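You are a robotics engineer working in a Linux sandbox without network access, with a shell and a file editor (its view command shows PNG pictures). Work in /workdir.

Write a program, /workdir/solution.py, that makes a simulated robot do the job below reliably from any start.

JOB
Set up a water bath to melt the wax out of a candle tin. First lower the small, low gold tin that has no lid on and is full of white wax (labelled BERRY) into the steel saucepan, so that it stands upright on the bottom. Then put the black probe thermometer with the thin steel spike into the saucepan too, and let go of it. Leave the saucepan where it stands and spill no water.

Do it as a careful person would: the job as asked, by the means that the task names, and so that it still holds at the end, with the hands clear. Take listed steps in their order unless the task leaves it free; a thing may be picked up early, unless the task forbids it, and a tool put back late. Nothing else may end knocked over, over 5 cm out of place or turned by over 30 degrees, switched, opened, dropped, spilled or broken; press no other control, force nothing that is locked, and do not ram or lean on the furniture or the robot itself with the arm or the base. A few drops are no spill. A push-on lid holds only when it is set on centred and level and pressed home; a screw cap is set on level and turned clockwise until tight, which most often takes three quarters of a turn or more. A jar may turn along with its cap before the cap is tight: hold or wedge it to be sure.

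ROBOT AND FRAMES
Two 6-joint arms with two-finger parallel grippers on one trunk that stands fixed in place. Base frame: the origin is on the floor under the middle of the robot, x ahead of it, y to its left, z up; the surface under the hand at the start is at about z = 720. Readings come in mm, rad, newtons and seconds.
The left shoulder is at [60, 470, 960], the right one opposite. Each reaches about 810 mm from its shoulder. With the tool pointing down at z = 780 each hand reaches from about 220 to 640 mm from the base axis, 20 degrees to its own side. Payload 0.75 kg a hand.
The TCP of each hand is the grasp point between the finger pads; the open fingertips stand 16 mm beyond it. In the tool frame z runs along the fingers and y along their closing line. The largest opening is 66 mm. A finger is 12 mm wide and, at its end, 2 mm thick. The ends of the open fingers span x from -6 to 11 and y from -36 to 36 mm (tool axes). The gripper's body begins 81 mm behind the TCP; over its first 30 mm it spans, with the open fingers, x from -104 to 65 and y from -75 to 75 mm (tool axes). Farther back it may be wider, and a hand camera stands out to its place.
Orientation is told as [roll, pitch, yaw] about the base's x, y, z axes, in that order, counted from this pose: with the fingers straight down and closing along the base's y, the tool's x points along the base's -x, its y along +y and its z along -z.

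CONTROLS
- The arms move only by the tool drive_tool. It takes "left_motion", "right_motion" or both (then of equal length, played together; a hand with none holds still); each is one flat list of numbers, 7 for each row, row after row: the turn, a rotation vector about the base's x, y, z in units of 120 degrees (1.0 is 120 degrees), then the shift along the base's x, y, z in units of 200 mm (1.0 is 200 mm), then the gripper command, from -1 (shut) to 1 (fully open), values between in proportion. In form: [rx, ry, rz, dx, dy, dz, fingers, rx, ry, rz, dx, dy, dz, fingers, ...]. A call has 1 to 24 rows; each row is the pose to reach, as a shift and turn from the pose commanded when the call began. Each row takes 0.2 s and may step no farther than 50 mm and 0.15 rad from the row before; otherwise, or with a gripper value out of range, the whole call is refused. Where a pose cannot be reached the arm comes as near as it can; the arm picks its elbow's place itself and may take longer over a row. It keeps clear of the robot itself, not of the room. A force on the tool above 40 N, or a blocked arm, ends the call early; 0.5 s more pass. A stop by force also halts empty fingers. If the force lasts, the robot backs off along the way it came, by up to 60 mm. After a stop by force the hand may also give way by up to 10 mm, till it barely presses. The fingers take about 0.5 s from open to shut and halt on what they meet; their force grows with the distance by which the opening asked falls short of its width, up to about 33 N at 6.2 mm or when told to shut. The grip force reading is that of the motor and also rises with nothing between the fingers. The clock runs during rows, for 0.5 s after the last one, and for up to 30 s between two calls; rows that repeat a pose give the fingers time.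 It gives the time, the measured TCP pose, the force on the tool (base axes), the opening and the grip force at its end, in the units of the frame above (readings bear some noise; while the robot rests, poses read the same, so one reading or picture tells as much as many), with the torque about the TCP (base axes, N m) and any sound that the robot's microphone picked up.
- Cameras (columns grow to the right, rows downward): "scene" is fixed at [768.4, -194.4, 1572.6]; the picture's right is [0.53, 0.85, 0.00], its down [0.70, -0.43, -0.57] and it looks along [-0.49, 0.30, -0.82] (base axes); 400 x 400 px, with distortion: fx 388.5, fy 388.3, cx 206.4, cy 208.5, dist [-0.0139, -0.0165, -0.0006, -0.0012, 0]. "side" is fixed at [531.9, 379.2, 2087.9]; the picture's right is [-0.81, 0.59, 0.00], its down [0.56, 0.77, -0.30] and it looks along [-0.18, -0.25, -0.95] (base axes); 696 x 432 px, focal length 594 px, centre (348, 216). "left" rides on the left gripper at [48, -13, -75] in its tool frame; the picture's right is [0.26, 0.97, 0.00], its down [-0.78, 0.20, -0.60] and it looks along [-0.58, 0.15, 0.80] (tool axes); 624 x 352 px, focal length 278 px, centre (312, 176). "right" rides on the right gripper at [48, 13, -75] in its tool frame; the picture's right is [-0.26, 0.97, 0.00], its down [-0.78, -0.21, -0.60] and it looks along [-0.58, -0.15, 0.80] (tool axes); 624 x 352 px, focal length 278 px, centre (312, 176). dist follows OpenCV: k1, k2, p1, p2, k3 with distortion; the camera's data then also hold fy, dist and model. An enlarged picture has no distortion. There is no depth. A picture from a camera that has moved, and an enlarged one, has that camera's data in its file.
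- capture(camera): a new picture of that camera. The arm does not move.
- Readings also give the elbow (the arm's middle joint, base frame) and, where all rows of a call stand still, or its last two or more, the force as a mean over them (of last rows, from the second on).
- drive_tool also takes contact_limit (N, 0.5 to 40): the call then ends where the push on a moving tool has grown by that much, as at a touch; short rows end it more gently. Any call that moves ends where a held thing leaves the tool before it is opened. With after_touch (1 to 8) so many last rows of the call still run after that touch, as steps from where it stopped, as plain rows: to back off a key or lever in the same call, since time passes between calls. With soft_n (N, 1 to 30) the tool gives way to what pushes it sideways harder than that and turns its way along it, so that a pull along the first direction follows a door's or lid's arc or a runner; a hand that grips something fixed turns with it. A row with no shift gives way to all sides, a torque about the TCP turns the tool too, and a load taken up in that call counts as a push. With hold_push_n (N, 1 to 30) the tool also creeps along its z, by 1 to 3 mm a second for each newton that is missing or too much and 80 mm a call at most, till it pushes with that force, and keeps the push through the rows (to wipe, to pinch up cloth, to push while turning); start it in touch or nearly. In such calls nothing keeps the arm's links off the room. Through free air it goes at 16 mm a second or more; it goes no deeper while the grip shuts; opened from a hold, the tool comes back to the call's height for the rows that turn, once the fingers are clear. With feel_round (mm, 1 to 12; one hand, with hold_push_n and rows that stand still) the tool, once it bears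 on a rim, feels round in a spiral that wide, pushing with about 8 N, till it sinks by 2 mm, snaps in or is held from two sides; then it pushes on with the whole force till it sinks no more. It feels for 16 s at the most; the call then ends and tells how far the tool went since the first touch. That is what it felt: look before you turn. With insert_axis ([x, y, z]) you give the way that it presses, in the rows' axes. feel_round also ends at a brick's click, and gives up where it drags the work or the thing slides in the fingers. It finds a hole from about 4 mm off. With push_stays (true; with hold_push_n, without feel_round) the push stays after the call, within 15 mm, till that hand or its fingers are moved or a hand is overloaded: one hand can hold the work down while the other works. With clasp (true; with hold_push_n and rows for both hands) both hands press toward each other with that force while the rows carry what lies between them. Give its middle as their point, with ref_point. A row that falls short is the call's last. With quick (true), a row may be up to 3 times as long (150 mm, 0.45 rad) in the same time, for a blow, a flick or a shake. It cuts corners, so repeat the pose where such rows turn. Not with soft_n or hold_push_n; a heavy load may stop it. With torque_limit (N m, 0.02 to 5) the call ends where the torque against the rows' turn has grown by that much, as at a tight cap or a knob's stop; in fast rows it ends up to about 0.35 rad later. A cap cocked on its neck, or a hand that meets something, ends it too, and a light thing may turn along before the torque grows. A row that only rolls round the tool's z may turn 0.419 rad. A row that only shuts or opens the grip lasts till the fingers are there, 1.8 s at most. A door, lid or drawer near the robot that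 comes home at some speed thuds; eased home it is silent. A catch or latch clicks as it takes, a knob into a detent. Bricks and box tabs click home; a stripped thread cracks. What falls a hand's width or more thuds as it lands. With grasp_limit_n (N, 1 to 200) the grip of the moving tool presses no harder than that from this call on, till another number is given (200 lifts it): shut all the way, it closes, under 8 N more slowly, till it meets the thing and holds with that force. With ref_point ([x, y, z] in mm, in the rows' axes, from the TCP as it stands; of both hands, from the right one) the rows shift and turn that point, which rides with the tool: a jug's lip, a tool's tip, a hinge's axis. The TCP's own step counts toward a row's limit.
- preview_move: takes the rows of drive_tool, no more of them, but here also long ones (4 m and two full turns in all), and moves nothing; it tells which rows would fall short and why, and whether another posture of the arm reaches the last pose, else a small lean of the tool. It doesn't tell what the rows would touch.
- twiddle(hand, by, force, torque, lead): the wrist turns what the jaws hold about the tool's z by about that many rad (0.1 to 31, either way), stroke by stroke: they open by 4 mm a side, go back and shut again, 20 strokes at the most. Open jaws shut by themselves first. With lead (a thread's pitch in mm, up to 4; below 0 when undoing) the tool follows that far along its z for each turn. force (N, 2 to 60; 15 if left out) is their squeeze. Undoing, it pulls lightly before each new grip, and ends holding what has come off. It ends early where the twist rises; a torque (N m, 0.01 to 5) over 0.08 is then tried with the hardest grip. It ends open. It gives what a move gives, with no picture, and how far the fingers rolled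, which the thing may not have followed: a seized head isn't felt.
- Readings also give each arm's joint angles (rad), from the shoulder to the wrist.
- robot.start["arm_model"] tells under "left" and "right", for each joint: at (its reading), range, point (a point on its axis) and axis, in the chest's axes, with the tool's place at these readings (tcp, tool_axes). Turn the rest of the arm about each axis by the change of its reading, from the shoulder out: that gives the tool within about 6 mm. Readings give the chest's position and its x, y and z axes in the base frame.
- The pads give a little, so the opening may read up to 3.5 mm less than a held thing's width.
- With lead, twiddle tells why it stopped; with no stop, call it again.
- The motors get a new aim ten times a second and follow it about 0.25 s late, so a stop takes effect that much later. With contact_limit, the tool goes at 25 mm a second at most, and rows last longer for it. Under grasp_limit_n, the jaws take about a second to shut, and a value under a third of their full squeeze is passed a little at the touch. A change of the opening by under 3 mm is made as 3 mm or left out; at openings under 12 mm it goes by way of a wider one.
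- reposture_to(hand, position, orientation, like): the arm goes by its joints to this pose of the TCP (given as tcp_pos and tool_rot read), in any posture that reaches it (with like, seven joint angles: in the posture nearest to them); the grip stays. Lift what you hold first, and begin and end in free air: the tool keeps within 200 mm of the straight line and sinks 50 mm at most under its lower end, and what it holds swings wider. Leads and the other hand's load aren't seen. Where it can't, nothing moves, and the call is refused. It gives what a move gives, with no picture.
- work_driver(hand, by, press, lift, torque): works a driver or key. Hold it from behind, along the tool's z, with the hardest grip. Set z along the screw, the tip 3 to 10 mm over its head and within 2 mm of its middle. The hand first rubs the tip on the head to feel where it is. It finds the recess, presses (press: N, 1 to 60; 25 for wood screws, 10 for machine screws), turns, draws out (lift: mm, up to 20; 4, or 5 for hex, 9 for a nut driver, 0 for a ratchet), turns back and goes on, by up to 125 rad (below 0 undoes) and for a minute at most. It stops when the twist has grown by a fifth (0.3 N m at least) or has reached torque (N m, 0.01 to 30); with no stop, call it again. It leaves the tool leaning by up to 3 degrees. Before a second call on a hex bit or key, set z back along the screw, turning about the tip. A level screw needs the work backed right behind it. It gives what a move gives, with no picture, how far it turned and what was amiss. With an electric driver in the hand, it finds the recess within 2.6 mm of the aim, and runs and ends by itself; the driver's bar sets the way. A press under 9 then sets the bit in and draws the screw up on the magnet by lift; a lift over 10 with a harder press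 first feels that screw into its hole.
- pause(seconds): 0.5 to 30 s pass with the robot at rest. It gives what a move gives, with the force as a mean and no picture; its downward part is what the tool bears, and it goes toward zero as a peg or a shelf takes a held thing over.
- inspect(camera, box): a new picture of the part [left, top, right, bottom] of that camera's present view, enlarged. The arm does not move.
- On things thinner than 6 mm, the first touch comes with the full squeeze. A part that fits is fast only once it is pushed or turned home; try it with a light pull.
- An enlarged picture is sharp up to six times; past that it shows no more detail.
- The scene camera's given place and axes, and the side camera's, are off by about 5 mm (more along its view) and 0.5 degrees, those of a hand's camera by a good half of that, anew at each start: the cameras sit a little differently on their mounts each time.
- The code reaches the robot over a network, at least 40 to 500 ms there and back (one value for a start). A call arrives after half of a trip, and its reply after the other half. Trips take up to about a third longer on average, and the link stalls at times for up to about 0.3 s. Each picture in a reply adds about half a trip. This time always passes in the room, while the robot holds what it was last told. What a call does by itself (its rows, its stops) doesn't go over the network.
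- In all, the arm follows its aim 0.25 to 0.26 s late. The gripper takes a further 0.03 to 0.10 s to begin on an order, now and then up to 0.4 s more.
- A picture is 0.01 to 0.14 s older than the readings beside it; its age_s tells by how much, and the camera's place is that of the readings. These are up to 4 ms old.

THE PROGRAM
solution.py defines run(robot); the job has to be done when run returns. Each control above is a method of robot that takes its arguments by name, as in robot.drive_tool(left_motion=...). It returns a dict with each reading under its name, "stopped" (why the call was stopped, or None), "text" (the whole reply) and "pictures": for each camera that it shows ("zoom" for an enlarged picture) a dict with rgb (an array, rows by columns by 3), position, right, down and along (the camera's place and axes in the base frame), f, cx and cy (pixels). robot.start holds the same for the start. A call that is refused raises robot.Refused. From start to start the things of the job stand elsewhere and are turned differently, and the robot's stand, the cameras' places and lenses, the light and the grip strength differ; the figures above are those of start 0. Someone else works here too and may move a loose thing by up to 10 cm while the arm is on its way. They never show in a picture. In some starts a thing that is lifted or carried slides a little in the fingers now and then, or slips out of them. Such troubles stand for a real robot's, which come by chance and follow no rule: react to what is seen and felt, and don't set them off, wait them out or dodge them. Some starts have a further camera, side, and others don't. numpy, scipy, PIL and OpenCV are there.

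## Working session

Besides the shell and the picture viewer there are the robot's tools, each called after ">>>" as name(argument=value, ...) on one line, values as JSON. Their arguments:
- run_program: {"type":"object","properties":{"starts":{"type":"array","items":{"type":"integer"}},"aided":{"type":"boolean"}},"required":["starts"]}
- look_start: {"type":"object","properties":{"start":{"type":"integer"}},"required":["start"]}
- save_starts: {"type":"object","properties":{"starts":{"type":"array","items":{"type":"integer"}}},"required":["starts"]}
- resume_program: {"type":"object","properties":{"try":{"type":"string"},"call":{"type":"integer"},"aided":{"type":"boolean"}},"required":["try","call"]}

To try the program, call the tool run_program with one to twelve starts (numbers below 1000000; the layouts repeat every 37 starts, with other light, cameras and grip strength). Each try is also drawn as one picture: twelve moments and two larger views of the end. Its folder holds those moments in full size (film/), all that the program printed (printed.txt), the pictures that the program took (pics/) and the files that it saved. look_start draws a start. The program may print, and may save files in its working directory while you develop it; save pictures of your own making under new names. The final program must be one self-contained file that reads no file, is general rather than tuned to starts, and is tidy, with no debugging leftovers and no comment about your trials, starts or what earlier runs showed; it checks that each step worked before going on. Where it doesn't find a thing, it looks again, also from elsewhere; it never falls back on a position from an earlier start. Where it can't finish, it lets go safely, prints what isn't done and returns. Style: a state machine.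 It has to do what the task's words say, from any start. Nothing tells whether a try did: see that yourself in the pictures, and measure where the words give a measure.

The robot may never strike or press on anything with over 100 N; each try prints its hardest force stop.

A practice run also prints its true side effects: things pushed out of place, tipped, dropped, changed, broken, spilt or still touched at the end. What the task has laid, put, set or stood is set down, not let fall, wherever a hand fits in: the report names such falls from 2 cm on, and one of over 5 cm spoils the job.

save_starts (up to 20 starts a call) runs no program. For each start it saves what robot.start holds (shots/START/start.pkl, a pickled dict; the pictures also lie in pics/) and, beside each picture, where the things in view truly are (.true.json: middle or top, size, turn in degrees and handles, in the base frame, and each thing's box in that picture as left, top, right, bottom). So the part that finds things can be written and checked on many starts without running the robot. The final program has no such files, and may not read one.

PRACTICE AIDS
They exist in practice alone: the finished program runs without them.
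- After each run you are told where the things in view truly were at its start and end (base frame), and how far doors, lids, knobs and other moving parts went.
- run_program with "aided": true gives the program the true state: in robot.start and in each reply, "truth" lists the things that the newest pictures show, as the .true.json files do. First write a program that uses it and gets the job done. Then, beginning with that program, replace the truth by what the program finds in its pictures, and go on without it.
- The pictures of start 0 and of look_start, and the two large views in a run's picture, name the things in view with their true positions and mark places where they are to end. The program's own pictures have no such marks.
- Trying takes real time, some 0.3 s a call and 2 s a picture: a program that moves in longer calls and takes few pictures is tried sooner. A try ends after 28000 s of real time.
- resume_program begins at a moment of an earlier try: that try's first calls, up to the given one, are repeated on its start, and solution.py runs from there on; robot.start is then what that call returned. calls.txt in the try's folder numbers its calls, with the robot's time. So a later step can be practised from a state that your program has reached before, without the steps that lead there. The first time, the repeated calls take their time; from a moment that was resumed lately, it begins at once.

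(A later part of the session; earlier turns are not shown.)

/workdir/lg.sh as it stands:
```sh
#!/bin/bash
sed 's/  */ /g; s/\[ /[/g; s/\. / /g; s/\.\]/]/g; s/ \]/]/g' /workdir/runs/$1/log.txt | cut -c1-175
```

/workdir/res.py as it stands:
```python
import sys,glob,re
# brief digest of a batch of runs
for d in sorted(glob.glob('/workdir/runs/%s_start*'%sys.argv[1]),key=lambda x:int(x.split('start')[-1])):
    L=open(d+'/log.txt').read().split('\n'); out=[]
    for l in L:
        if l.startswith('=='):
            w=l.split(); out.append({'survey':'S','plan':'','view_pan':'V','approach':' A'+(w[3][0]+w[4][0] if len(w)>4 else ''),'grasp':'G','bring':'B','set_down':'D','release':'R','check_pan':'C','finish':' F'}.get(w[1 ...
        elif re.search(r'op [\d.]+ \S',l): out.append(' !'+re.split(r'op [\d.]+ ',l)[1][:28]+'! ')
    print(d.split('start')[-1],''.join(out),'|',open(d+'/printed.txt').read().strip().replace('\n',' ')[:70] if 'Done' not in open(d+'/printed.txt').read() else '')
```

```bash
cd /workdir && python3 res.py 016 | cut -c1-200; ./lg.sh 016_start84 | grep -E "sauce ok|^==" | cut -c1-130
```

```text
81 SV AlcGBDRC ArtGBDR AltGBDRC F | 
82 S ArcGBDRV AlcGBDRC Art Art ArtGBDR AltGBDRC F | 
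83 S ArcGBDRV AlcGBDRC ArtGBDR AltGBDRC F | 
84 S ArcGBDRV Alc Alc ArcGBDR AlcGBDRC ArtGBDR AltGBDRC F | 
85 S Arc ArcGBDRV AlcGBDRC ArtGBDR AltGBDRC F | 
88 S ArcGBDRV AlcGBDRC ArtGBDR Alt AltGBDRC F | 
89 SV Alc <search>S <search> <recover> <search>S <search> <recover> <search>S <search> F | Not done: not seen to be in the saucepan: candle tin, thermometer t127
90 S ArcGBDRV AlcGBDRC ArtG !stopped in row 1 (right hand!  <lost> <search>S ArtGBDR AltGB !stopped in row 3 (left hand)!  <lost> <recover> <search>S AltG <put_back>R AltGB !stopped in row 3 (left han
91 S ArcGBDRV AlcGBDRC ArtGBDR AltGBDRC F | 
92 S Arc ArcGBDRV AlcGBDRC ArtGBDR AltGBDRC F | 
93 S ArcGBDRV AlcGBDRC Art Art ArtGBDR AltGBDRC F | 
95 S ArcV AlcGBDRC ArtGBDR AltGBDRC F | 
== survey t0
 fit o004 sauce ok sup 0.84 seen 1.00 [439.3 159.4 720] d [-1.7 0.4 0] n [0 0] yaw 0
== plan t0
== approach t6 right candle tin cost 3.8 src [420.2 -124.9 720] hold [3 0 25.8] [0 0 0] place [280 0 720] 0 skew [0 0 0]
== grasp t19 right candle tin cost 3.8 src [424.6 -118.3 718] hold [3 0 25.8] [0 0 0] place [280 0 720] 0 skew [2.8 0.3 0]
== bring t23 right candle tin cost 3.8 src [424.6 -118.3 718] hold [4.6 0.2 25.9] [-0.2 -0.1 -0.1] place [280 0 720] 0 skew [2.8 0
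== set_down t25 right candle tin cost 3.8 src [424.6 -118.3 718] hold [4.7 0.1 25.8] [0.2 -0.5 -0.1] place [280 0 718] 0 skew [2.8
== release t33 right candle tin cost 3.8 src [424.6 -118.3 718] hold [4.8 0.2 25.7] [0.1 -0.5 -0.1] place [280 0 718] 0 skew [2.8 
== plan t37 right candle tin cost 3.8 src [424.6 -118.3 718] hold [4.8 0.2 25.7] [0.1 -0.5 -0.1] place [280 0 718] 0 skew [2.8 0.3
== view_pan t42 left candle tin cost 1.1 src [278.7 -4.9 717.7] hold [4 0 25.5] [0 5 0] place [439.3 183.4 726] -90 skew [0 0 0]
 fit o017 sauce ok sup 0.81 seen 0.80 [435 169 721.4] d [-4.2 9.6 1.4] n [1.9 -0.5] yaw 148
== plan t45 left candle tin cost 1.1 src [278.7 -4.9 717.7] hold [4 0 25.5] [0 5 0] place [439.3 183.4 726] -90 skew [1 -1.7 0]
== approach t45 left candle tin cost 1.3 src [278.7 -4.9 717.7] hold [4 0 25.5] [0 5 0] place [441.9 191.2 729.6] -90 skew [1 -1.7
== plan t53 left candle tin cost 1.3 src [277.3 -56.8 722.9] hold [4 0 25.5] [0 5 0] place [441.9 191.2 729.6] -90 skew [2.1 -0.6 
== approach t53 left candle tin cost 2.7 src [277.3 -56.8 722.9] hold [4 0 25.5] [0 5 0] place [441.9 191.2 729.6] -90 skew [2.1 -
== plan t65 left candle tin cost 2.7 src [274.2 -96.3 724.4] hold [4 0 25.5] [0 5 0] place [441.9 191.2 729.6] -90 skew [2.1 -0.6 
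== approach t70 right candle tin cost 4.1 src [274.2 -96.3 724.4] hold [3 0 25.8] [0 0 0] place [280 0 720] -15 skew [2.8 0.3 0]
== grasp t84 right candle tin cost 4.1 src [270.3 -97.9 718] hold [3 0 25.8] [0 0 0] place [280 0 720] -15 skew [1.9 0.6 0]
== bring t88 right candle tin cost 4.1 src [270.3 -97.9 718] hold [3.1 -0.1 26.1] [0.1 -0.1 -0.4] place [280 0 720] -15 skew [1.9 
== set_down t92 right candle tin cost 4.1 src [270.3 -97.9 718] hold [2.2 0.1 26.5] [0.5 -0.7 -0.4] place [280 0 718] -15 skew [1.
== release t99 right candle tin cost 4.1 src [270.3 -97.9 718] hold [2.6 -0.2 26.3] [1.5 -0.5 -0.4] place [280 0 718] -15 skew [1.
== plan t103 right candle tin cost 4.1 src [270.3 -97.9 718] hold [2.6 -0.2 26.3] [1.5 -0.5 -0.4] place [280 0 718] -15 skew [1.9 
== approach t108 left candle tin cost 1.2 src [279.9 -5.7 718.5] hold [4 0 25.5] [0 5 0] place [441.9 191.2 729.6] -90 skew [2.1 -
== grasp t121 left candle tin cost 1.2 src [279.3 -6.3 721.1] hold [4 0 25.5] [0 5 0] place [441.9 191.2 729.6] -90 skew [2.5 1 0]
== bring t125 left candle tin cost 1.2 src [279.3 -6.3 721.1] hold [1.8 0.1 26.6] [-1 3.1 -0] place [441.9 191.2 729.6] -90 skew [
 fit o036 sauce ok sup 0.98 seen 0.26 [441.6 169.5 720.3] d [-0.4 2.3 -3.2] n [-0.5 0.9] yaw 148
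== set_down t130 left candle tin cost 1.2 src [279.3 -6.3 721.1] hold [2.1 -0.1 26.4] [-0.4 3.3 -0] place [440.9 194.9 726.3] -90 
== release t138 left candle tin cost 1.2 src [279.3 -6.3 721.1] hold [1.9 0.1 26.6] [-0.9 3.3 -0] place [440.9 194.9 726.3] -90 sk
== check_pan t143 left candle tin cost 1.2 src [279.3 -6.3 721.1] hold [1.9 0.1 26.6] [-0.9 3.3 -0] place [440.9 194.9 726.3] -90 
 fit o038 sauce ok sup 0.86 seen 0.77 [436.2 175.8 719.3] d [-4.6 4.9 -1.1] n [1.3 -2] yaw 148
== plan t146 left thermometer cost 1.2 src [279.3 -6.3 721.1] hold [1.9 0.1 26.6] [-0.9 3.3 -0] place [440.9 194.9 726.3] -90 skew
== approach t151 right thermometer cost 5.9 src [306.8 -208 720] hold [0.4 0 19.2] [0 -14 0] place [340 0 720] 0 skew [1.9 0.6 0]
== grasp t165 right thermometer cost 5.9 src [307.7 -206.5 717.5] hold [0.4 0 19.2] [0 -14 0] place [340 0 720] 0 skew [2.7 0.7 -0
== bring t171 right thermometer cost 5.9 src [347.7 -206.5 717.5] hold [-1.6 0.1 18.4] [0 -13.9 -0.1] place [340 0 720] 0 skew [2.
== set_down t180 right thermometer cost 5.9 src [347.7 -206.5 717.5] hold [-1.4 0 18.2] [-0 -14.3 -0.5] place [340 0 717.5] 0 skew
== release t186 right thermometer cost 5.9 src [347.7 -206.5 717.5] hold [-1.5 0 18.3] [-0 -14.1 -0.5] place [340 0 717.5] 0 skew 
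== plan t190 right thermometer cost 5.9 src [347.7 -206.5 717.5] hold [-1.5 0 18.3] [-0 -14.1 -0.5] place [340 0 717.5] 0 skew [2.
== approach t195 left thermometer cost 2.3 src [339.1 -1.7 720.4] hold [0.4 0 19.2] [0 -14 0] place [378.1 156.6 795.5] 0 skew [1.
== grasp t210 left thermometer cost 2.3 src [342.2 -5.9 719.4] hold [0.4 0 19.2] [0 -14 0] place [378.1 156.6 795.5] 0 skew [-0.3 
== bring t214 left thermometer cost 2.3 src [342.2 -5.9 719.4] hold [1.2 0.3 17.8] [-0.3 -15.2 -0.3] place [378.1 156.6 795.5] 0 s
 fit o052 sauce ok sup 0.89 seen 0.29 [432.6 168.8 722.2] d [-8.5 0.2 0.8] n [1.5 -0.2] yaw 148
== set_down t218 left thermometer cost 2.3 src [342.2 -5.9 719.4] hold [1.5 0.3 17.5] [-0.3 -15.4 -0.5] place [371.8 156.6 796.3] 
== release t227 left thermometer cost 2.3 src [342.2 -5.9 719.4] hold [1.6 0.4 17.4] [-0.2 -15.6 -0.2] place [371.8 156.6 796.3] 0
== check_pan t231 left thermometer cost 2.3 src [342.2 -5.9 719.4] hold [1.6 0.4 17.4] [-0.2 -15.6 -0.2] place [371.8 156.6 796.3]
 fit o054 sauce ok sup 0.94 seen 0.80 [431.5 169.4 721.3] d [-3.3 0.9 -0.9] n [2.1 0.3] yaw 148
== finish t233 left [] cost 2.3 src [342.2 -5.9 719.4] hold [1.6 0.4 17.4] [-0.2 -15.6 -0.2] place [371.8 156.6 796.3] 0 skew [1.4
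```

```bash
cd /workdir && ls && wc -l src/*.py solution.py && cat mk.sh
```

```text
__pycache__
dev.py
devlib.py
dg.sh
e1.py
e10.py
e11.py
e12.py
e13.py
e14.py
e15.py
e16.py
e17.py
e2.py
e3.py
e4.py
e5.py
e6.py
e7.py
e8.py
e9.py
edit.py
ev.sh
lg.sh
lib0.py
mk.sh
mont.py
p0.py
pics
res.py
runs
shots
slides.py
solution.py
src
src_v1
src_v2
src_v3
src_v4
start0
t1.py
t2.py
t3.py
t4.py
t5.py
t6.py
t7.py
t8.py
t9.py
tools_list.py
u1.py
u10.py
u11.py
u12.py
u13.py
u14.py
u15.py
u16.py
u17.py
u18.py
u19.py
u2.py
u20.py
u21.py
u22.py
u23.py
u24.py
u25.py
u26.py
u27.py
u28.py
u29.py
u3.py
u30.py
u4.py
u5.py
u6.py
u7.py
u8.py
u9.py
v
wax.pkl
   113 src/a_base.py
   483 src/b_vision.py
   212 src/c_arm.py
   264 src/d_plan.py
   439 src/e_job.py
    59 src/z_dev.py
  1570 solution.py
  3140 total
#!/bin/bash
cd /workdir; if [ "$1" = final ]; then cat src/[a-y]_*.py > solution.py; else cat src/[a-z]_*.py > solution.py; fi
if [ "$1" = drop ]; then sed -i "s/DROP = None/DROP = \"$2\"/" solution.py; fi
python3 -m py_compile solution.py && wc -l solution.py
```

```bash
cd /workdir && cat src/a_base.py src/b_vision.py
```

```text
"""Water bath: stand the open candle tin in the saucepan, then lay the thermometer in beside it.

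The fixed cameras find the things roughly; each hand then steers by its own camera.
A thing that no single arm can take to the pan is passed on by way of a free place on the table.
Lengths are in mm, angles in rad.
"""
from dataclasses import dataclass
from functools import partial
from itertools import product

import cv2
import numpy as np
from scipy.spatial.transform import Rotation

TABLE = 720.0
AHEAD, ACROSS, UP = np.eye(3)
TOOL_DOWN = np.diag([-1.0, 1.0, -1.0])
DEG = np.pi / 180

FULL_OPENING = 66.0
FINGERTIP = 16.8                 # beyond the TCP
PAD = 3.0                        # the pads' middle, along the tool's x

PAN_OUTER, PAN_LIP, PAN_INNER = 96.3, 87.0, 83.0         # radii
PAN_RIM, PAN_FLOOR = 87.0, 6.0                           # heights
HANDLE_END = 241.0
TIN_RADIUS, TIN_HEIGHT, WAX_LEVEL = 29.0, 35.0, 21.8
PROBE_LENGTH, PROBE_BODY, PROBE_AXIS = 193.0, 84.0, 8.5
PROBE_GRIP = 42.0                # from its rear end: between the buttons, which the pads must not press


def unit(v):
    return v / np.linalg.norm(v, axis=-1, keepdims=True)


def turn(vector):
    return Rotation.from_rotvec(vector).as_matrix()


def turn_of(axes):
    return Rotation.from_matrix(axes).as_rotvec()


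def yawed(angle):
    return turn(np.multiply.outer(np.ravel(angle), UP)).reshape(np.shape(angle) + (3, 3))


def bearing(v):
    return np.arctan2(v[..., 1], v[..., 0])


def wrap(angle):
    return (angle + np.pi) % (2 * np.pi) - np.pi


def combinations(*choices):
    return [grid.ravel().astype(float) for grid in np.meshgrid(*choices, indexing="ij")]


def circle(radius, height, count):
    a = np.arange(count) * 2 * np.pi / count
    return np.stack([radius * np.cos(a), radius * np.sin(a), np.full(count, float(height))], -1)


def drum(radius, height):
    return np.vstack([circle(radius, 0, 24), circle(radius, height, 24)])


def segment_distance(points, a, b):
    t = np.clip((points - a) @ (b - a) / ((b - a) @ (b - a)), 0, 1)
    return np.linalg.norm(points - a - t[..., None] * (b - a), axis=-1)


@dataclass
class Pose:
    """A frame. A thing's frame lies in the middle of its underside (the thermometer's under its
    grip), with x along the spike or the pan's handle. Arrays of frames can be chained and indexed."""
    at: np.ndarray
    axes: np.ndarray

    def __matmul__(self, other):
        return Pose(self.at + (self.axes @ other.at[..., None])[..., 0], self.axes @ other.axes)

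    def __getitem__(self, index):
        return Pose(self.at[index], self.axes[index])

    @staticmethod
    def stack(poses):
        return Pose(np.array([p.at for p in poses]), np.array([p.axes for p in poses]))

    def inverse(self):
        return Pose(-self.at @ self.axes, self.axes.T)

    def points(self, local):
        local = np.asarray(local, float)
        if self.at.ndim > 1:
            return self.at[..., None, :] + local @ np.swapaxes(self.axes, -1, -2)
        return self.at + local @ self.axes.T

    def local(self, points):
        return (points - self.at) @ self.axes

    def shifted(self, by):
        return Pose(self.at + by, self.axes)

    def raised_to(self, height):
        return self.shifted(max(height - self.at[2], 0) * UP)

    @property
    def yaw(self):
        return float(bearing(self.axes[:, 0]))


# ---------------------------------------------------------------- pictures

LIGHT, PALE, GOLD = np.eye(3)


def camera_of(picture):
    return Pose(np.array(picture["position"], float),
                np.array([picture["right"], picture["down"], picture["along"]], float).T)


class View:
    """A picture and its camera. Its channels tell how much lighter, paler and more golden
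    (below zero: redder) than the wooden top each pixel is; hidden pixels are NaN."""

    def __init__(self, picture, camera=None, hidden=()):
        self.camera = camera or camera_of(picture)
        self.focal = np.array([picture["f"], picture.get("fy", picture["f"])], float)
        self.centre = np.array([picture["cx"], picture["cy"]], float) - 0.5
        self.dist = picture.get("dist")
        log = np.log(cv2.GaussianBlur(np.asarray(picture["rgb"], np.float32), (0, 0), 0.7) + 20)
        pale = log[..., 2] - log[..., 0]
        self.channels = np.dstack([log.mean(2), pale, log[..., 1] - log[..., 0] - 0.47 * pale])
        warm = pale < -0.3
        self.channels -= (np.median(self.channels[warm], axis=0) if warm.mean() > 0.1
                          else np.median(self.channels, axis=(0, 1)) + 0.5 * LIGHT - 0.7 * PALE)
        for solid in hidden:
            self.hide(solid)

    def project(self, points):
        q = self.camera.local(points)
        xy = q[..., :2] / np.maximum(q[..., 2:], 1.0)
        if self.dist is not None:
            k1, k2, p1, p2, k3 = self.dist
            x, y = xy[..., 0], xy[..., 1]
            r2 = np.minimum(x * x + y * y, 1.0)
            gain = 1 + r2 * (k1 + r2 * (k2 + r2 * k3))
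            xy = np.stack([x * gain + 2 * p1 * x * y + p2 * (r2 + 2 * x * x),
                           y * gain + p1 * (r2 + 2 * y * y) + 2 * p2 * x * y], -1)
        return xy * self.focal + self.centre

    def hide(self, solid):
        hull = cv2.convexHull(np.round(np.clip(self.project(solid), -9999, 9999)).astype(np.int32))
        mask = cv2.fillConvexPoly(np.zeros(self.channels.shape[:2], np.uint8), hull, 1)
        self.channels[mask > 0] = np.nan

    def sample(self, pixels):
        pixels = np.clip(pixels, -9, 9999).astype(np.float32)
        return cv2.remap(self.channels, pixels[..., 0], pixels[..., 1], cv2.INTER_LINEAR,
                         borderValue=(np.nan,) * 4)

    def redness(self, points, blur=1):
        """How red the picture is at these points, or within about blur pixels across."""
        red = cv2.dilate(np.nan_to_num(-self.channels @ GOLD).clip(0, 0.3), np.ones((blur, blur)))
        cells = np.clip(np.round(self.project(points)).astype(int) + 1, 0, np.add(red.shape[::-1], 1))
        return np.pad(red, 1)[cells[..., 1], cells[..., 0]]

    def from_above(self, middle, half, step):
        """The picture laid on the level plane through middle: the points and their channels."""
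        points = np.pad(square_grid(half, step), ((0, 0), (0, 0), (0, 1))) + middle
        return points, self.sample(self.project(points))


def square_grid(half, step):
    ticks = np.arange(-int(half / step), int(half / step) + 1) * float(step)
    return np.stack(np.meshgrid(ticks, ticks, indexing="ij"), -1)


def ramp(values, low, high):
    """-1 at low, +1 at high, and 0 where nothing is seen."""
    return np.nan_to_num(np.clip(2 * (values - low) / (high - low) - 1, -1, 1)).astype(np.float32)


def foreign(channels):
    """+1 where a pixel is not bare wood, -1 where it is."""
    return np.maximum(ramp(channels @ PALE, 0.12, 0.4), ramp(-channels @ LIGHT, 0.35, 0.8))


def contrast(image, inside, outside=None):
    """For each place, the image's mean over one pattern less that over another."""
    kernel = inside / inside.sum() - (0 if outside is None else outside / outside.sum())
    return cv2.filter2D(image, -1, kernel.astype(np.float32), borderType=cv2.BORDER_CONSTANT)


def peaks(score, count, apart):
    score = score.copy()
    for _ in range(count):
        i, j = np.unravel_index(np.argmax(score), score.shape)
        yield i, j
        score[max(i - apart, 0):i + apart, max(j - apart, 0):j + apart] = -9


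def edge_group(points, inward, channel, width=1.0):
    """Points of an edge, across which the channel rises going inward, over at least width."""
    return np.hstack([points, np.broadcast_to(inward, points.shape),
                      np.tile(np.append(channel, width), (len(points), 1))])


def round_edge(radius, height, channel, width=1.0, count=60):
    return edge_group(circle(radius, height, count), -circle(1.0, 0, count), channel, width)


def outline(corners, eye, channel, width, count):
    """Evenly spaced points on the outline that a convex solid shows to an eye."""
    along = unit(corners.mean(0) - eye)
    right = unit(np.cross(along, AHEAD))
    flat = (corners - eye) @ np.array([right, np.cross(along, right)]).T / ((corners - eye) @ along)[:, None]
    hull = cv2.convexHull(flat.astype(np.float32), returnPoints=False).ravel()
    hull = corners[np.append(hull, hull[0])]
    sides = np.diff(hull, axis=0)
    run = np.cumsum(np.append(0, np.linalg.norm(np.cross(sides, along), axis=1)))
    at = (np.arange(count) + 0.5) * run[-1] / count
    k = np.searchsorted(run, at) - 1
    points = hull[k] + sides[k] * ((at - run[k]) / np.diff(run)[k])[:, None]
    return edge_group(points, unit(np.cross(points - eye, sides[k])), channel, width)


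def crossing_radius(eye, points, height):
    """How far from a thing's axis the lines of sight to these points cross that height."""
    t = (height - eye[2]) / (points[:, 2] - eye[2])
    return np.linalg.norm((eye + t[:, None] * (points[:, :3] - eye))[:, :2], axis=1)


def find_steps(view, pixels, normals, channel, reach, width):
    """The strongest rise of each edge's channel along its normal: offset in pixels and height."""
    span = int(np.ceil(2 * max(reach, 2.0)))
    half = np.clip(np.round(2 * width), 3, 16).astype(int)[:, None]
    pad = span + half.max()
    offsets = np.arange(-pad, pad + 1) * 0.5
    profile = view.sample(pixels[:, None] + offsets[None, :, None] * normals[:, None])
    profile[..., 1] = np.minimum(profile[..., 1], 0.6)
    profile = np.einsum("ntc,nc->nt", profile, channel)
    sums, gaps = np.cumsum(np.nan_to_num(profile), 1), np.cumsum(np.isnan(profile), 1)
    rows, at = np.arange(len(pixels))[:, None], np.arange(pad - span, pad + span + 1)[None]
    before = np.maximum(at - half - 1, 0)
    rise = (sums[rows, at + half] - sums[rows, at] - sums[rows, at - 1] + sums[rows, before]) / half
    rise[gaps[rows, at + half] > gaps[rows, before]] = np.nan
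    seen = np.isfinite(rise[:, span - 2:span + 3]).all(1)
    rise = np.nan_to_num(rise)
    best = np.clip(np.argmax(rise * (1 - 0.4 * np.linspace(-1, 1, 2 * span + 1) ** 2), 1), 1, 2 * span - 1)
    a, b, c = (rise[rows[:, 0], best + k] for k in (-1, 0, 1))
    return 0.5 * (best - span + np.clip(0.5 * (a - c) / np.minimum(a - 2 * b + c, -1e-6), -1, 1)), b, seen


@dataclass
class Fit:
    pose: Pose
    support: float               # the share of the edges in view that were found
    seen: float                  # the share of the edges that were in view
    stray: float                 # how far it lies from its start, in units of the spread

    def merit(self):
        return self.support + 0.3 * self.seen


def fit_edges(view, edges, start, spread, reaches):
    """Move a model from start till its edges lie on the picture's. spread is how far it may
    be off along and about its own axes, reaches how far each round searches."""
    def posed(x):
        return start @ Pose(x[:3] * spread[:3], turn(x[3:] * spread[3:]))

    def misses(x):
        return np.sum((view.project(posed(x).points(points)) - pixels) * normals, 1) - offsets

    spread, x = np.asarray(spread, float), np.zeros(6)
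    for reach in reaches:
        pose = posed(x)
        model = edges(pose.local(view.camera.at))
        points = model[:, :3]
        pixels = view.project(pose.points(points))
        normals = unit(view.project(pose.points(points + 0.1 * model[:, 3:6])) - pixels)
        scale = view.focal[0] / np.median(view.camera.local(pose.points(points))[:, 2].clip(20))
        offsets, rise, seen = find_steps(view, pixels, normals, model[:, 6:9], reach * scale, model[:, 9] * scale)
        strength = np.clip((rise - 0.03) / 0.05, 0, 1) * seen
        noise = max(0.7, 0.15 * scale, reach * scale / 4)
        for _ in range(4):
            miss = misses(x)
            slope = np.stack([(misses(x + d) - miss) / 1e-3 for d in np.eye(6) * 1e-3], 1)
            weight = strength / (noise ** 2 + miss ** 2)
            x = x - np.linalg.solve(slope.T @ (slope * weight[:, None]) + np.eye(6), slope.T @ (weight * miss) + x)
    found = strength * (np.abs(misses(x)) < max(1.2, 0.5 * scale * reaches[-1]))
    return Fit(posed(x), found.sum() / max(seen.sum(), 1), seen.mean(), np.abs(x[:3]).max())


class Thing:
    """How a thing looks: rough places for it in a view, and the edges of its model as an eye sees them."""

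    @classmethod
    def models(cls):
        return [cls.edges]

    @staticmethod
    def other_side():
        return None

    @staticmethod
    def plausible(view, fit):
        return True

    @staticmethod
    def variants(pose):
        return [pose]

    @staticmethod
    def spread(height, tilt):
        """For fit_edges, of a thing that stands level, given the doubt in the camera's height and tilt."""
        return [15, 15, height, tilt, tilt, 0]

    @staticmethod
    def is_aloft(pose):
        return False

    @classmethod
    def levelled(cls, pose):
        if cls.is_aloft(pose):
            return pose
        return Pose(pose.points(cls.middle * UP) - cls.middle * UP, yawed(pose.yaw))


class Pan(Thing):
    name, size, middle = "saucepan", 135.0, 85.0
    reaches, least_support = (14, 10, 6, 4, 3), 0.4

    @staticmethod
    def candidates(view, near, half, count):
        points, channels = view.from_above(near + (PAN_RIM - 2) * UP, half + 110, 3)
        steel, r = ramp(channels @ PALE, 0.15, 0.45), np.linalg.norm(square_grid(112, 3), axis=-1)
        around = (r > 99) & (r < 112)
        score = contrast(steel, r < 90, around) + contrast(steel, (r > 80) & (r < 94), around)
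        return [Pose(points[k] - (PAN_RIM - 2) * UP, np.eye(3)) for k in peaks(score, count, 20)]

    @staticmethod
    def edges(eye):
        water = round_edge(82.0, 15.0, 0.5 * LIGHT, 2.0)
        return np.vstack([round_edge(PAN_OUTER, PAN_RIM - 2, PALE, 3.0, 120),
                          water[crossing_radius(eye, water, PAN_RIM) < 80]])

    @staticmethod
    def plausible(view, fit):
        """A short piece of its rim is like many another edge, so it has to match well."""
        return fit.support > 0.65 - 0.25 * fit.seen

    @staticmethod
    def solids(spare):
        handle = product((PAN_OUTER - 10, HANDLE_END + spare), (-17 - spare, 17 + spare), (65, PAN_RIM + 5))
        return [drum(PAN_OUTER + spare, PAN_RIM), list(handle)]

    @staticmethod
    def with_handle(view, pose):
        """The pose turned to the handle: a narrow strip off the rim that is unlike the wood beside it."""
        angles = np.arange(180) * 2 * DEG
        strip = np.array([[[r, y, 75.0 + 0.06 * (r - 100)] for r in range(106, 235, 4)]
                          for y in (-34, -27, -7, 0, 7, 27, 34)], float)
        points = pose.at + np.einsum("aij,yrj->ayri", yawed(angles), strip)
        channels = view.sample(view.project(points.reshape(180, -1, 3))).reshape(points.shape)
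        unlike = np.nan_to_num(np.minimum(np.abs(channels @ LIGHT) + np.abs(channels @ PALE), 0.7), nan=0.3)
        rough = np.nan_to_num(np.minimum(np.abs(np.diff(channels[:, 2:5] @ LIGHT, axis=2)), 0.3))
        score = unlike[:, 2:5].mean((1, 2)) - 0.7 * unlike[:, [0, 1, 5, 6]].mean((1, 2)) + 3 * rough.mean((1, 2))
        return Pose(pose.at, yawed(angles[np.argmax(score)]))


class Tin(Thing):
    name, size, middle = "candle tin", 70.0, 30.0
    reaches, least_support = (5, 3, 2, 1.5, 1.2), 0.6

    @staticmethod
    def candidates(view, near, half, count):
        points, channels = view.from_above(near + 30 * UP, half + 36, 1.5)
        wax = np.minimum(ramp(channels @ PALE, 0.1, 0.4), ramp(channels @ LIGHT, -0.9, -0.5))
        metal = np.maximum(ramp(channels @ GOLD, 0.0, 0.1), ramp(-channels @ PALE, -0.2, 0.2))
        r = np.linalg.norm(square_grid(36, 1.5), axis=-1)
        score = contrast(wax, r < 20) + contrast(metal, (r > 26) & (r < 31))
        return [Pose(points[k] - 30 * UP, np.eye(3)) for k in peaks(score, count, 20)]

    @staticmethod
    def edges(eye):
        rim, lip, wax = (round_edge(28.65, TIN_HEIGHT, 1.5 * GOLD, 0.7), round_edge(27.65, TIN_HEIGHT, PALE),
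                         round_edge(28.7, WAX_LEVEL, PALE))
        return np.vstack([rim[crossing_radius(eye, rim, WAX_LEVEL) > 29.8],
                          lip[crossing_radius(eye, lip, WAX_LEVEL) < 27.4],
                          wax[crossing_radius(eye, wax, TIN_HEIGHT) < 27.2]])

    @staticmethod
    def plausible(view, fit):
        """It shows white wax where a lid would be golden."""
        wax = np.vstack([circle(radius, WAX_LEVEL, 12) for radius in (8, 14, 20)])
        golden = view.sample(view.project(fit.pose.points(wax))[None])[0] @ GOLD
        return np.sum(golden > 0.07) <= np.sum(golden < 0.07)

    @staticmethod
    def solids(spare):
        return [drum(TIN_RADIUS + spare, TIN_HEIGHT)]


class Probe(Thing):
    name, size, middle = "thermometer", 160.0, 10.0
    reaches, least_support = (5, 3, 2, 1.5, 1.2), 0.66
    REAR = np.array([-PROBE_GRIP, 0, PROBE_AXIS])
    TIP = np.array([PROBE_LENGTH - PROBE_GRIP, 0, PROBE_AXIS])
    RINGS, BUTTONS = (11.7, 68.2), (20.6, 58.0)
    BODY = np.vstack([np.roll(circle(share, along, 24), 1, 1) * [1, 10.5, PROBE_AXIS]
                      for along, share in ((0, 0.72), (3.5, 0.97), (8, 1), (70, 1), (74, 0.85), (80, 0.35))])

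    @staticmethod
    def candidates(view, near, half, count):
        points, channels = view.from_above(near + 10 * UP, half + 110, 2)
        body = ramp(channels @ PALE, 0.15, 0.45) + 0.3 * ramp(-channels @ LIGHT, 0.3, 0.9)
        red = np.nan_to_num(np.clip(-channels @ GOLD, 0, 0.3)).astype(np.float32)
        steel = np.nan_to_num(np.clip(channels @ PALE, 0, 0.6)).astype(np.float32)
        grid, angles, scores = square_grid(120, 2), np.arange(60) * 6 * DEG, []
        for angle in angles:
            s = grid @ [np.cos(angle), np.sin(angle)] + PROBE_GRIP
            w = np.abs(grid @ [-np.sin(angle), np.cos(angle)])
            core, along = (s > 1) & (s < 78) & (w < 8), (s > 90) & (s < 160)
            around = (s > -16) & (s < 96) & (w < 19) & ((w > 13) | (s < -3) | ((s > 81) & (w > 6)))
            scores.append(contrast(body, core, around) + 5 * contrast(red, core)
                          + 4 * contrast(steel, along & (w < 3.5), along & (w > 5) & (w < 11)))
        best = np.argmax(scores, 0)
        return [Pose(points[k] - 10 * UP, yawed(angles[best[k]])) for k in peaks(np.max(scores, 0), count, 25)]

    @staticmethod
    def variants(pose):
        """Its body is much alike from either end, and a small error in height slides it along."""
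        turned = Pose(pose.points([80 - 2 * PROBE_GRIP, 0, 0]), pose.axes @ yawed(np.pi))
        return [p.shifted(s * p.axes[:, 0]) for p in (pose, turned) for s in (0, -5, 5, -10, 10)]

    @staticmethod
    def spread(height, tilt):
        return [15, 15, height, 0, tilt, 0.1]

    @staticmethod
    def contour(eye):
        return outline(Probe.REAR + Probe.BODY, eye, 0.5 * (PALE - LIGHT), 1.5, 40)

    @staticmethod
    def spike(eye, gleam):
        side = unit(np.cross(AHEAD, eye - Probe.REAR))
        axis = Probe.REAR + np.linspace(92, 188, 14)[:, None] * AHEAD
        return np.vstack([edge_group(axis + 1.7 * out, -out, 0.7 * PALE + gleam * LIGHT) for out in (side, -side)])

    @staticmethod
    def rings(eye):
        facing = np.arctan2(eye[2] - PROBE_AXIS, eye[1]) + np.linspace(-0.6, 0.6, 5)
        arc = Probe.REAR + np.stack([0 * facing, 10.3 * np.cos(facing), 8.3 * np.sin(facing)], -1)
        return np.vstack([edge_group(arc + (ring + 0.9 * sign) * AHEAD, -sign * AHEAD, -GOLD, 0.7)
                          for ring in Probe.RINGS for sign in (1, -1)])

    @staticmethod
    def face():
        """The grey panel and the two red buttons."""
        groups = [round_edge(3.2, 9.0, -GOLD, 1.0, 8) + np.pad(s * AHEAD, (0, 7)) for s in Probe.BUTTONS]
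        for sign in (1, -1):
            side = np.linspace([18, 6.3 * sign, 8.5], [61, 6.3 * sign, 8.5], 6)
            end = np.linspace([39.3 + 23.7 * sign, -4.5, 8.5], [39.3 + 23.7 * sign, 4.5, 8.5], 3)
            groups += [edge_group(side, -sign * ACROSS, 0.3 * LIGHT, 0.5),
                       edge_group(end, -sign * AHEAD, 0.3 * LIGHT, 0.5)]
        return np.vstack(groups) + np.pad(Probe.REAR, (0, 7))

    @staticmethod
    def edges(eye):
        return np.vstack([Probe.contour(eye), Probe.spike(eye, 0.3), Probe.rings(eye), Probe.face()])

    @staticmethod
    def other_side():
        return ProbeFaceDown

    @staticmethod
    def solids(spare):
        return [Probe.REAR + list(product((-spare, end + spare), (-y - spare, y + spare), (-z, z)))
                for end, y, z in ((PROBE_BODY, 10.5, PROBE_AXIS), (PROBE_LENGTH, 2, 2))]

    @staticmethod
    def shows_buttons(view, pose):
        spots = [[s + ds, y, 9] for s in Probe.BUTTONS for ds in (-2, 0, 2) for y in (-3, 0, 3)]
        return view.redness(pose.points(Probe.REAR + spots)).max() > 0.2

    @staticmethod
    def is_aloft(pose):
        return abs(pose.axes[2, 0]) > 0.25


class ProbeAloft(Probe):
    """The thermometer off the table. Against the pan its outline is faint, and its spike dark or bright."""
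    least_support = 0.5

    @staticmethod
    def edges(eye, gleam=0.3):
        return np.vstack([Probe.spike(eye, gleam), Probe.rings(eye), Probe.face()])

    @classmethod
    def models(cls):
        return [partial(cls.edges, gleam=gleam) for gleam in (0.3, -0.3)]

    @staticmethod
    def variants(pose):
        return [pose.shifted(pose.axes @ (x, y, 0)) for x, y in ((0, 0), (-6, 0), (6, 0), (0, -6), (0, 6))]

    @staticmethod
    def likeliest(view, poses, count):
        """Of many poses, those that are not seen end on and have both rings on red pixels."""
        marks = Probe.REAR + [[s, y, z] for s in Probe.RINGS for y, z in ((-6, 6.8), (0, 8.3), (6, 6.8))]
        red = view.redness(poses.points(marks), 3).reshape(-1, 2, 3).mean(2).min(1)
        red[np.abs(np.sum(unit(poses.at - view.camera.at) * poses.axes[..., 0], -1)) > 0.85] = 0
        return [poses[k] for k in np.argsort(-red)[:count] if red[k] > 0.07]


class ProbeFaceDown(ProbeAloft):
    """The thermometer as it may lie after a fall."""
    least_support = 0.42

    @staticmethod
    def edges(eye, gleam=0.3):
        return np.vstack([Probe.contour(eye), Probe.spike(eye, gleam), Probe.rings(eye)])

    @staticmethod
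    def other_side():
        return None

    @staticmethod
    def plausible(view, fit):
        rings = view.redness(fit.pose.points(Probe.REAR + [[s, 0, 8.3] for s in Probe.RINGS]), 3)
        return fit.support > 0.8 - 0.4 * fit.seen and rings.max() > 0.08 and not Probe.shows_buttons(view, fit.pose)


def best_fit(view, thing, starts, spread, least_seen=0.25):
    """The best of the fits from these starting poses, or None if none is borne out by the picture."""
    while thing:
        fits = [fit_edges(view, edges, start, spread, thing.reaches) for edges in thing.models() for start in starts]
        fits = [fit for fit in fits if fit.seen > least_seen and fit.support > thing.least_support
                and fit.stray < 3.2 and thing.plausible(view, fit)]
        if fits:
            return max(fits, key=Fit.merit)
        thing = thing.other_side()
    return None


def better(fit, rival):
    """The fit, unless its rival is clearly better. Either may be None."""
    return rival if fit is None or (rival and rival.merit() > fit.merit() + 0.08) else fit


def locate(view, thing, near, half, spread, count=2):
    """The fit of a thing that stands within about half of near, or None."""
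    for rough in thing.candidates(view, near, half, count):
        fit = best_fit(view, thing, thing.variants(rough), spread)
        if fit:
            return fit
    return None


def finger_solids(opening):
    """Corners of the two fingers in the tool frame, with a little to spare."""
    corners = np.array([[10, -0.3, 17.6], [-2.6, -0.3, 17.6], [8.5, 5, 17], [22.2, 32, -50],
                        [-27, 6.2, -50], [-27, 32, -50], [22.2, 6.2, -50], [-2.6, 5, 17]])
    return [(corners + [0, opening / 2, 0]) * [1, sign, 1] for sign in (1, -1)]


def finger_edges(opening):
    groups = []
    for sign in (1, -1):
        for a, b, inward, count in (((7.71, 4.37, 16), (13.51, 16.04, -12), (-1, 0, 0), 14),
                                    ((9.3, 0.31, 16.71), (-1.85, 0.31, 16.91), (0, 0, -1), 6),
                                    ((-1.85, 0.31, 16.91), (-20.62, 5.49, -35), (1, 0, 0), 14)):
            line = np.linspace(a, b, 100)[np.linspace(12, 88, count).astype(int)] + [0, opening / 2, 0]
            groups.append(np.hstack([line, np.tile(unit(np.subtract(b, a)), (count, 1)), np.tile(inward, (count, 1))])
                          * np.tile([1, sign, 1], 3))
    return np.vstack(groups)


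def true_mount(picture, nominal, opening):
    """Where a hand's camera sits in the tool frame, from the outline of the fingers in its picture."""
    view, model = View(picture, nominal), finger_edges(opening)

    def edges(eye):
        normal = unit(np.cross(model[:, 3:6], model[:, :3] - eye))
        normal *= np.sign(np.sum(normal * model[:, 6:], 1))[:, None]
        return edge_group(model[:, :3], normal, 0.3 * (PALE - LIGHT), 0.4)

    about_camera = Pose(nominal.at, np.eye(3))
    fit = fit_edges(view, lambda eye: edges(eye + nominal.at) - np.pad(nominal.at, (0, 7)), about_camera,
                    [2.5, 2.5, 2.5] + [0.2 * DEG] * 3, (7, 5, 3, 2, 1, 0.7))
    return about_camera @ fit.pose.inverse() @ nominal if fit.support > 0.5 else None
```

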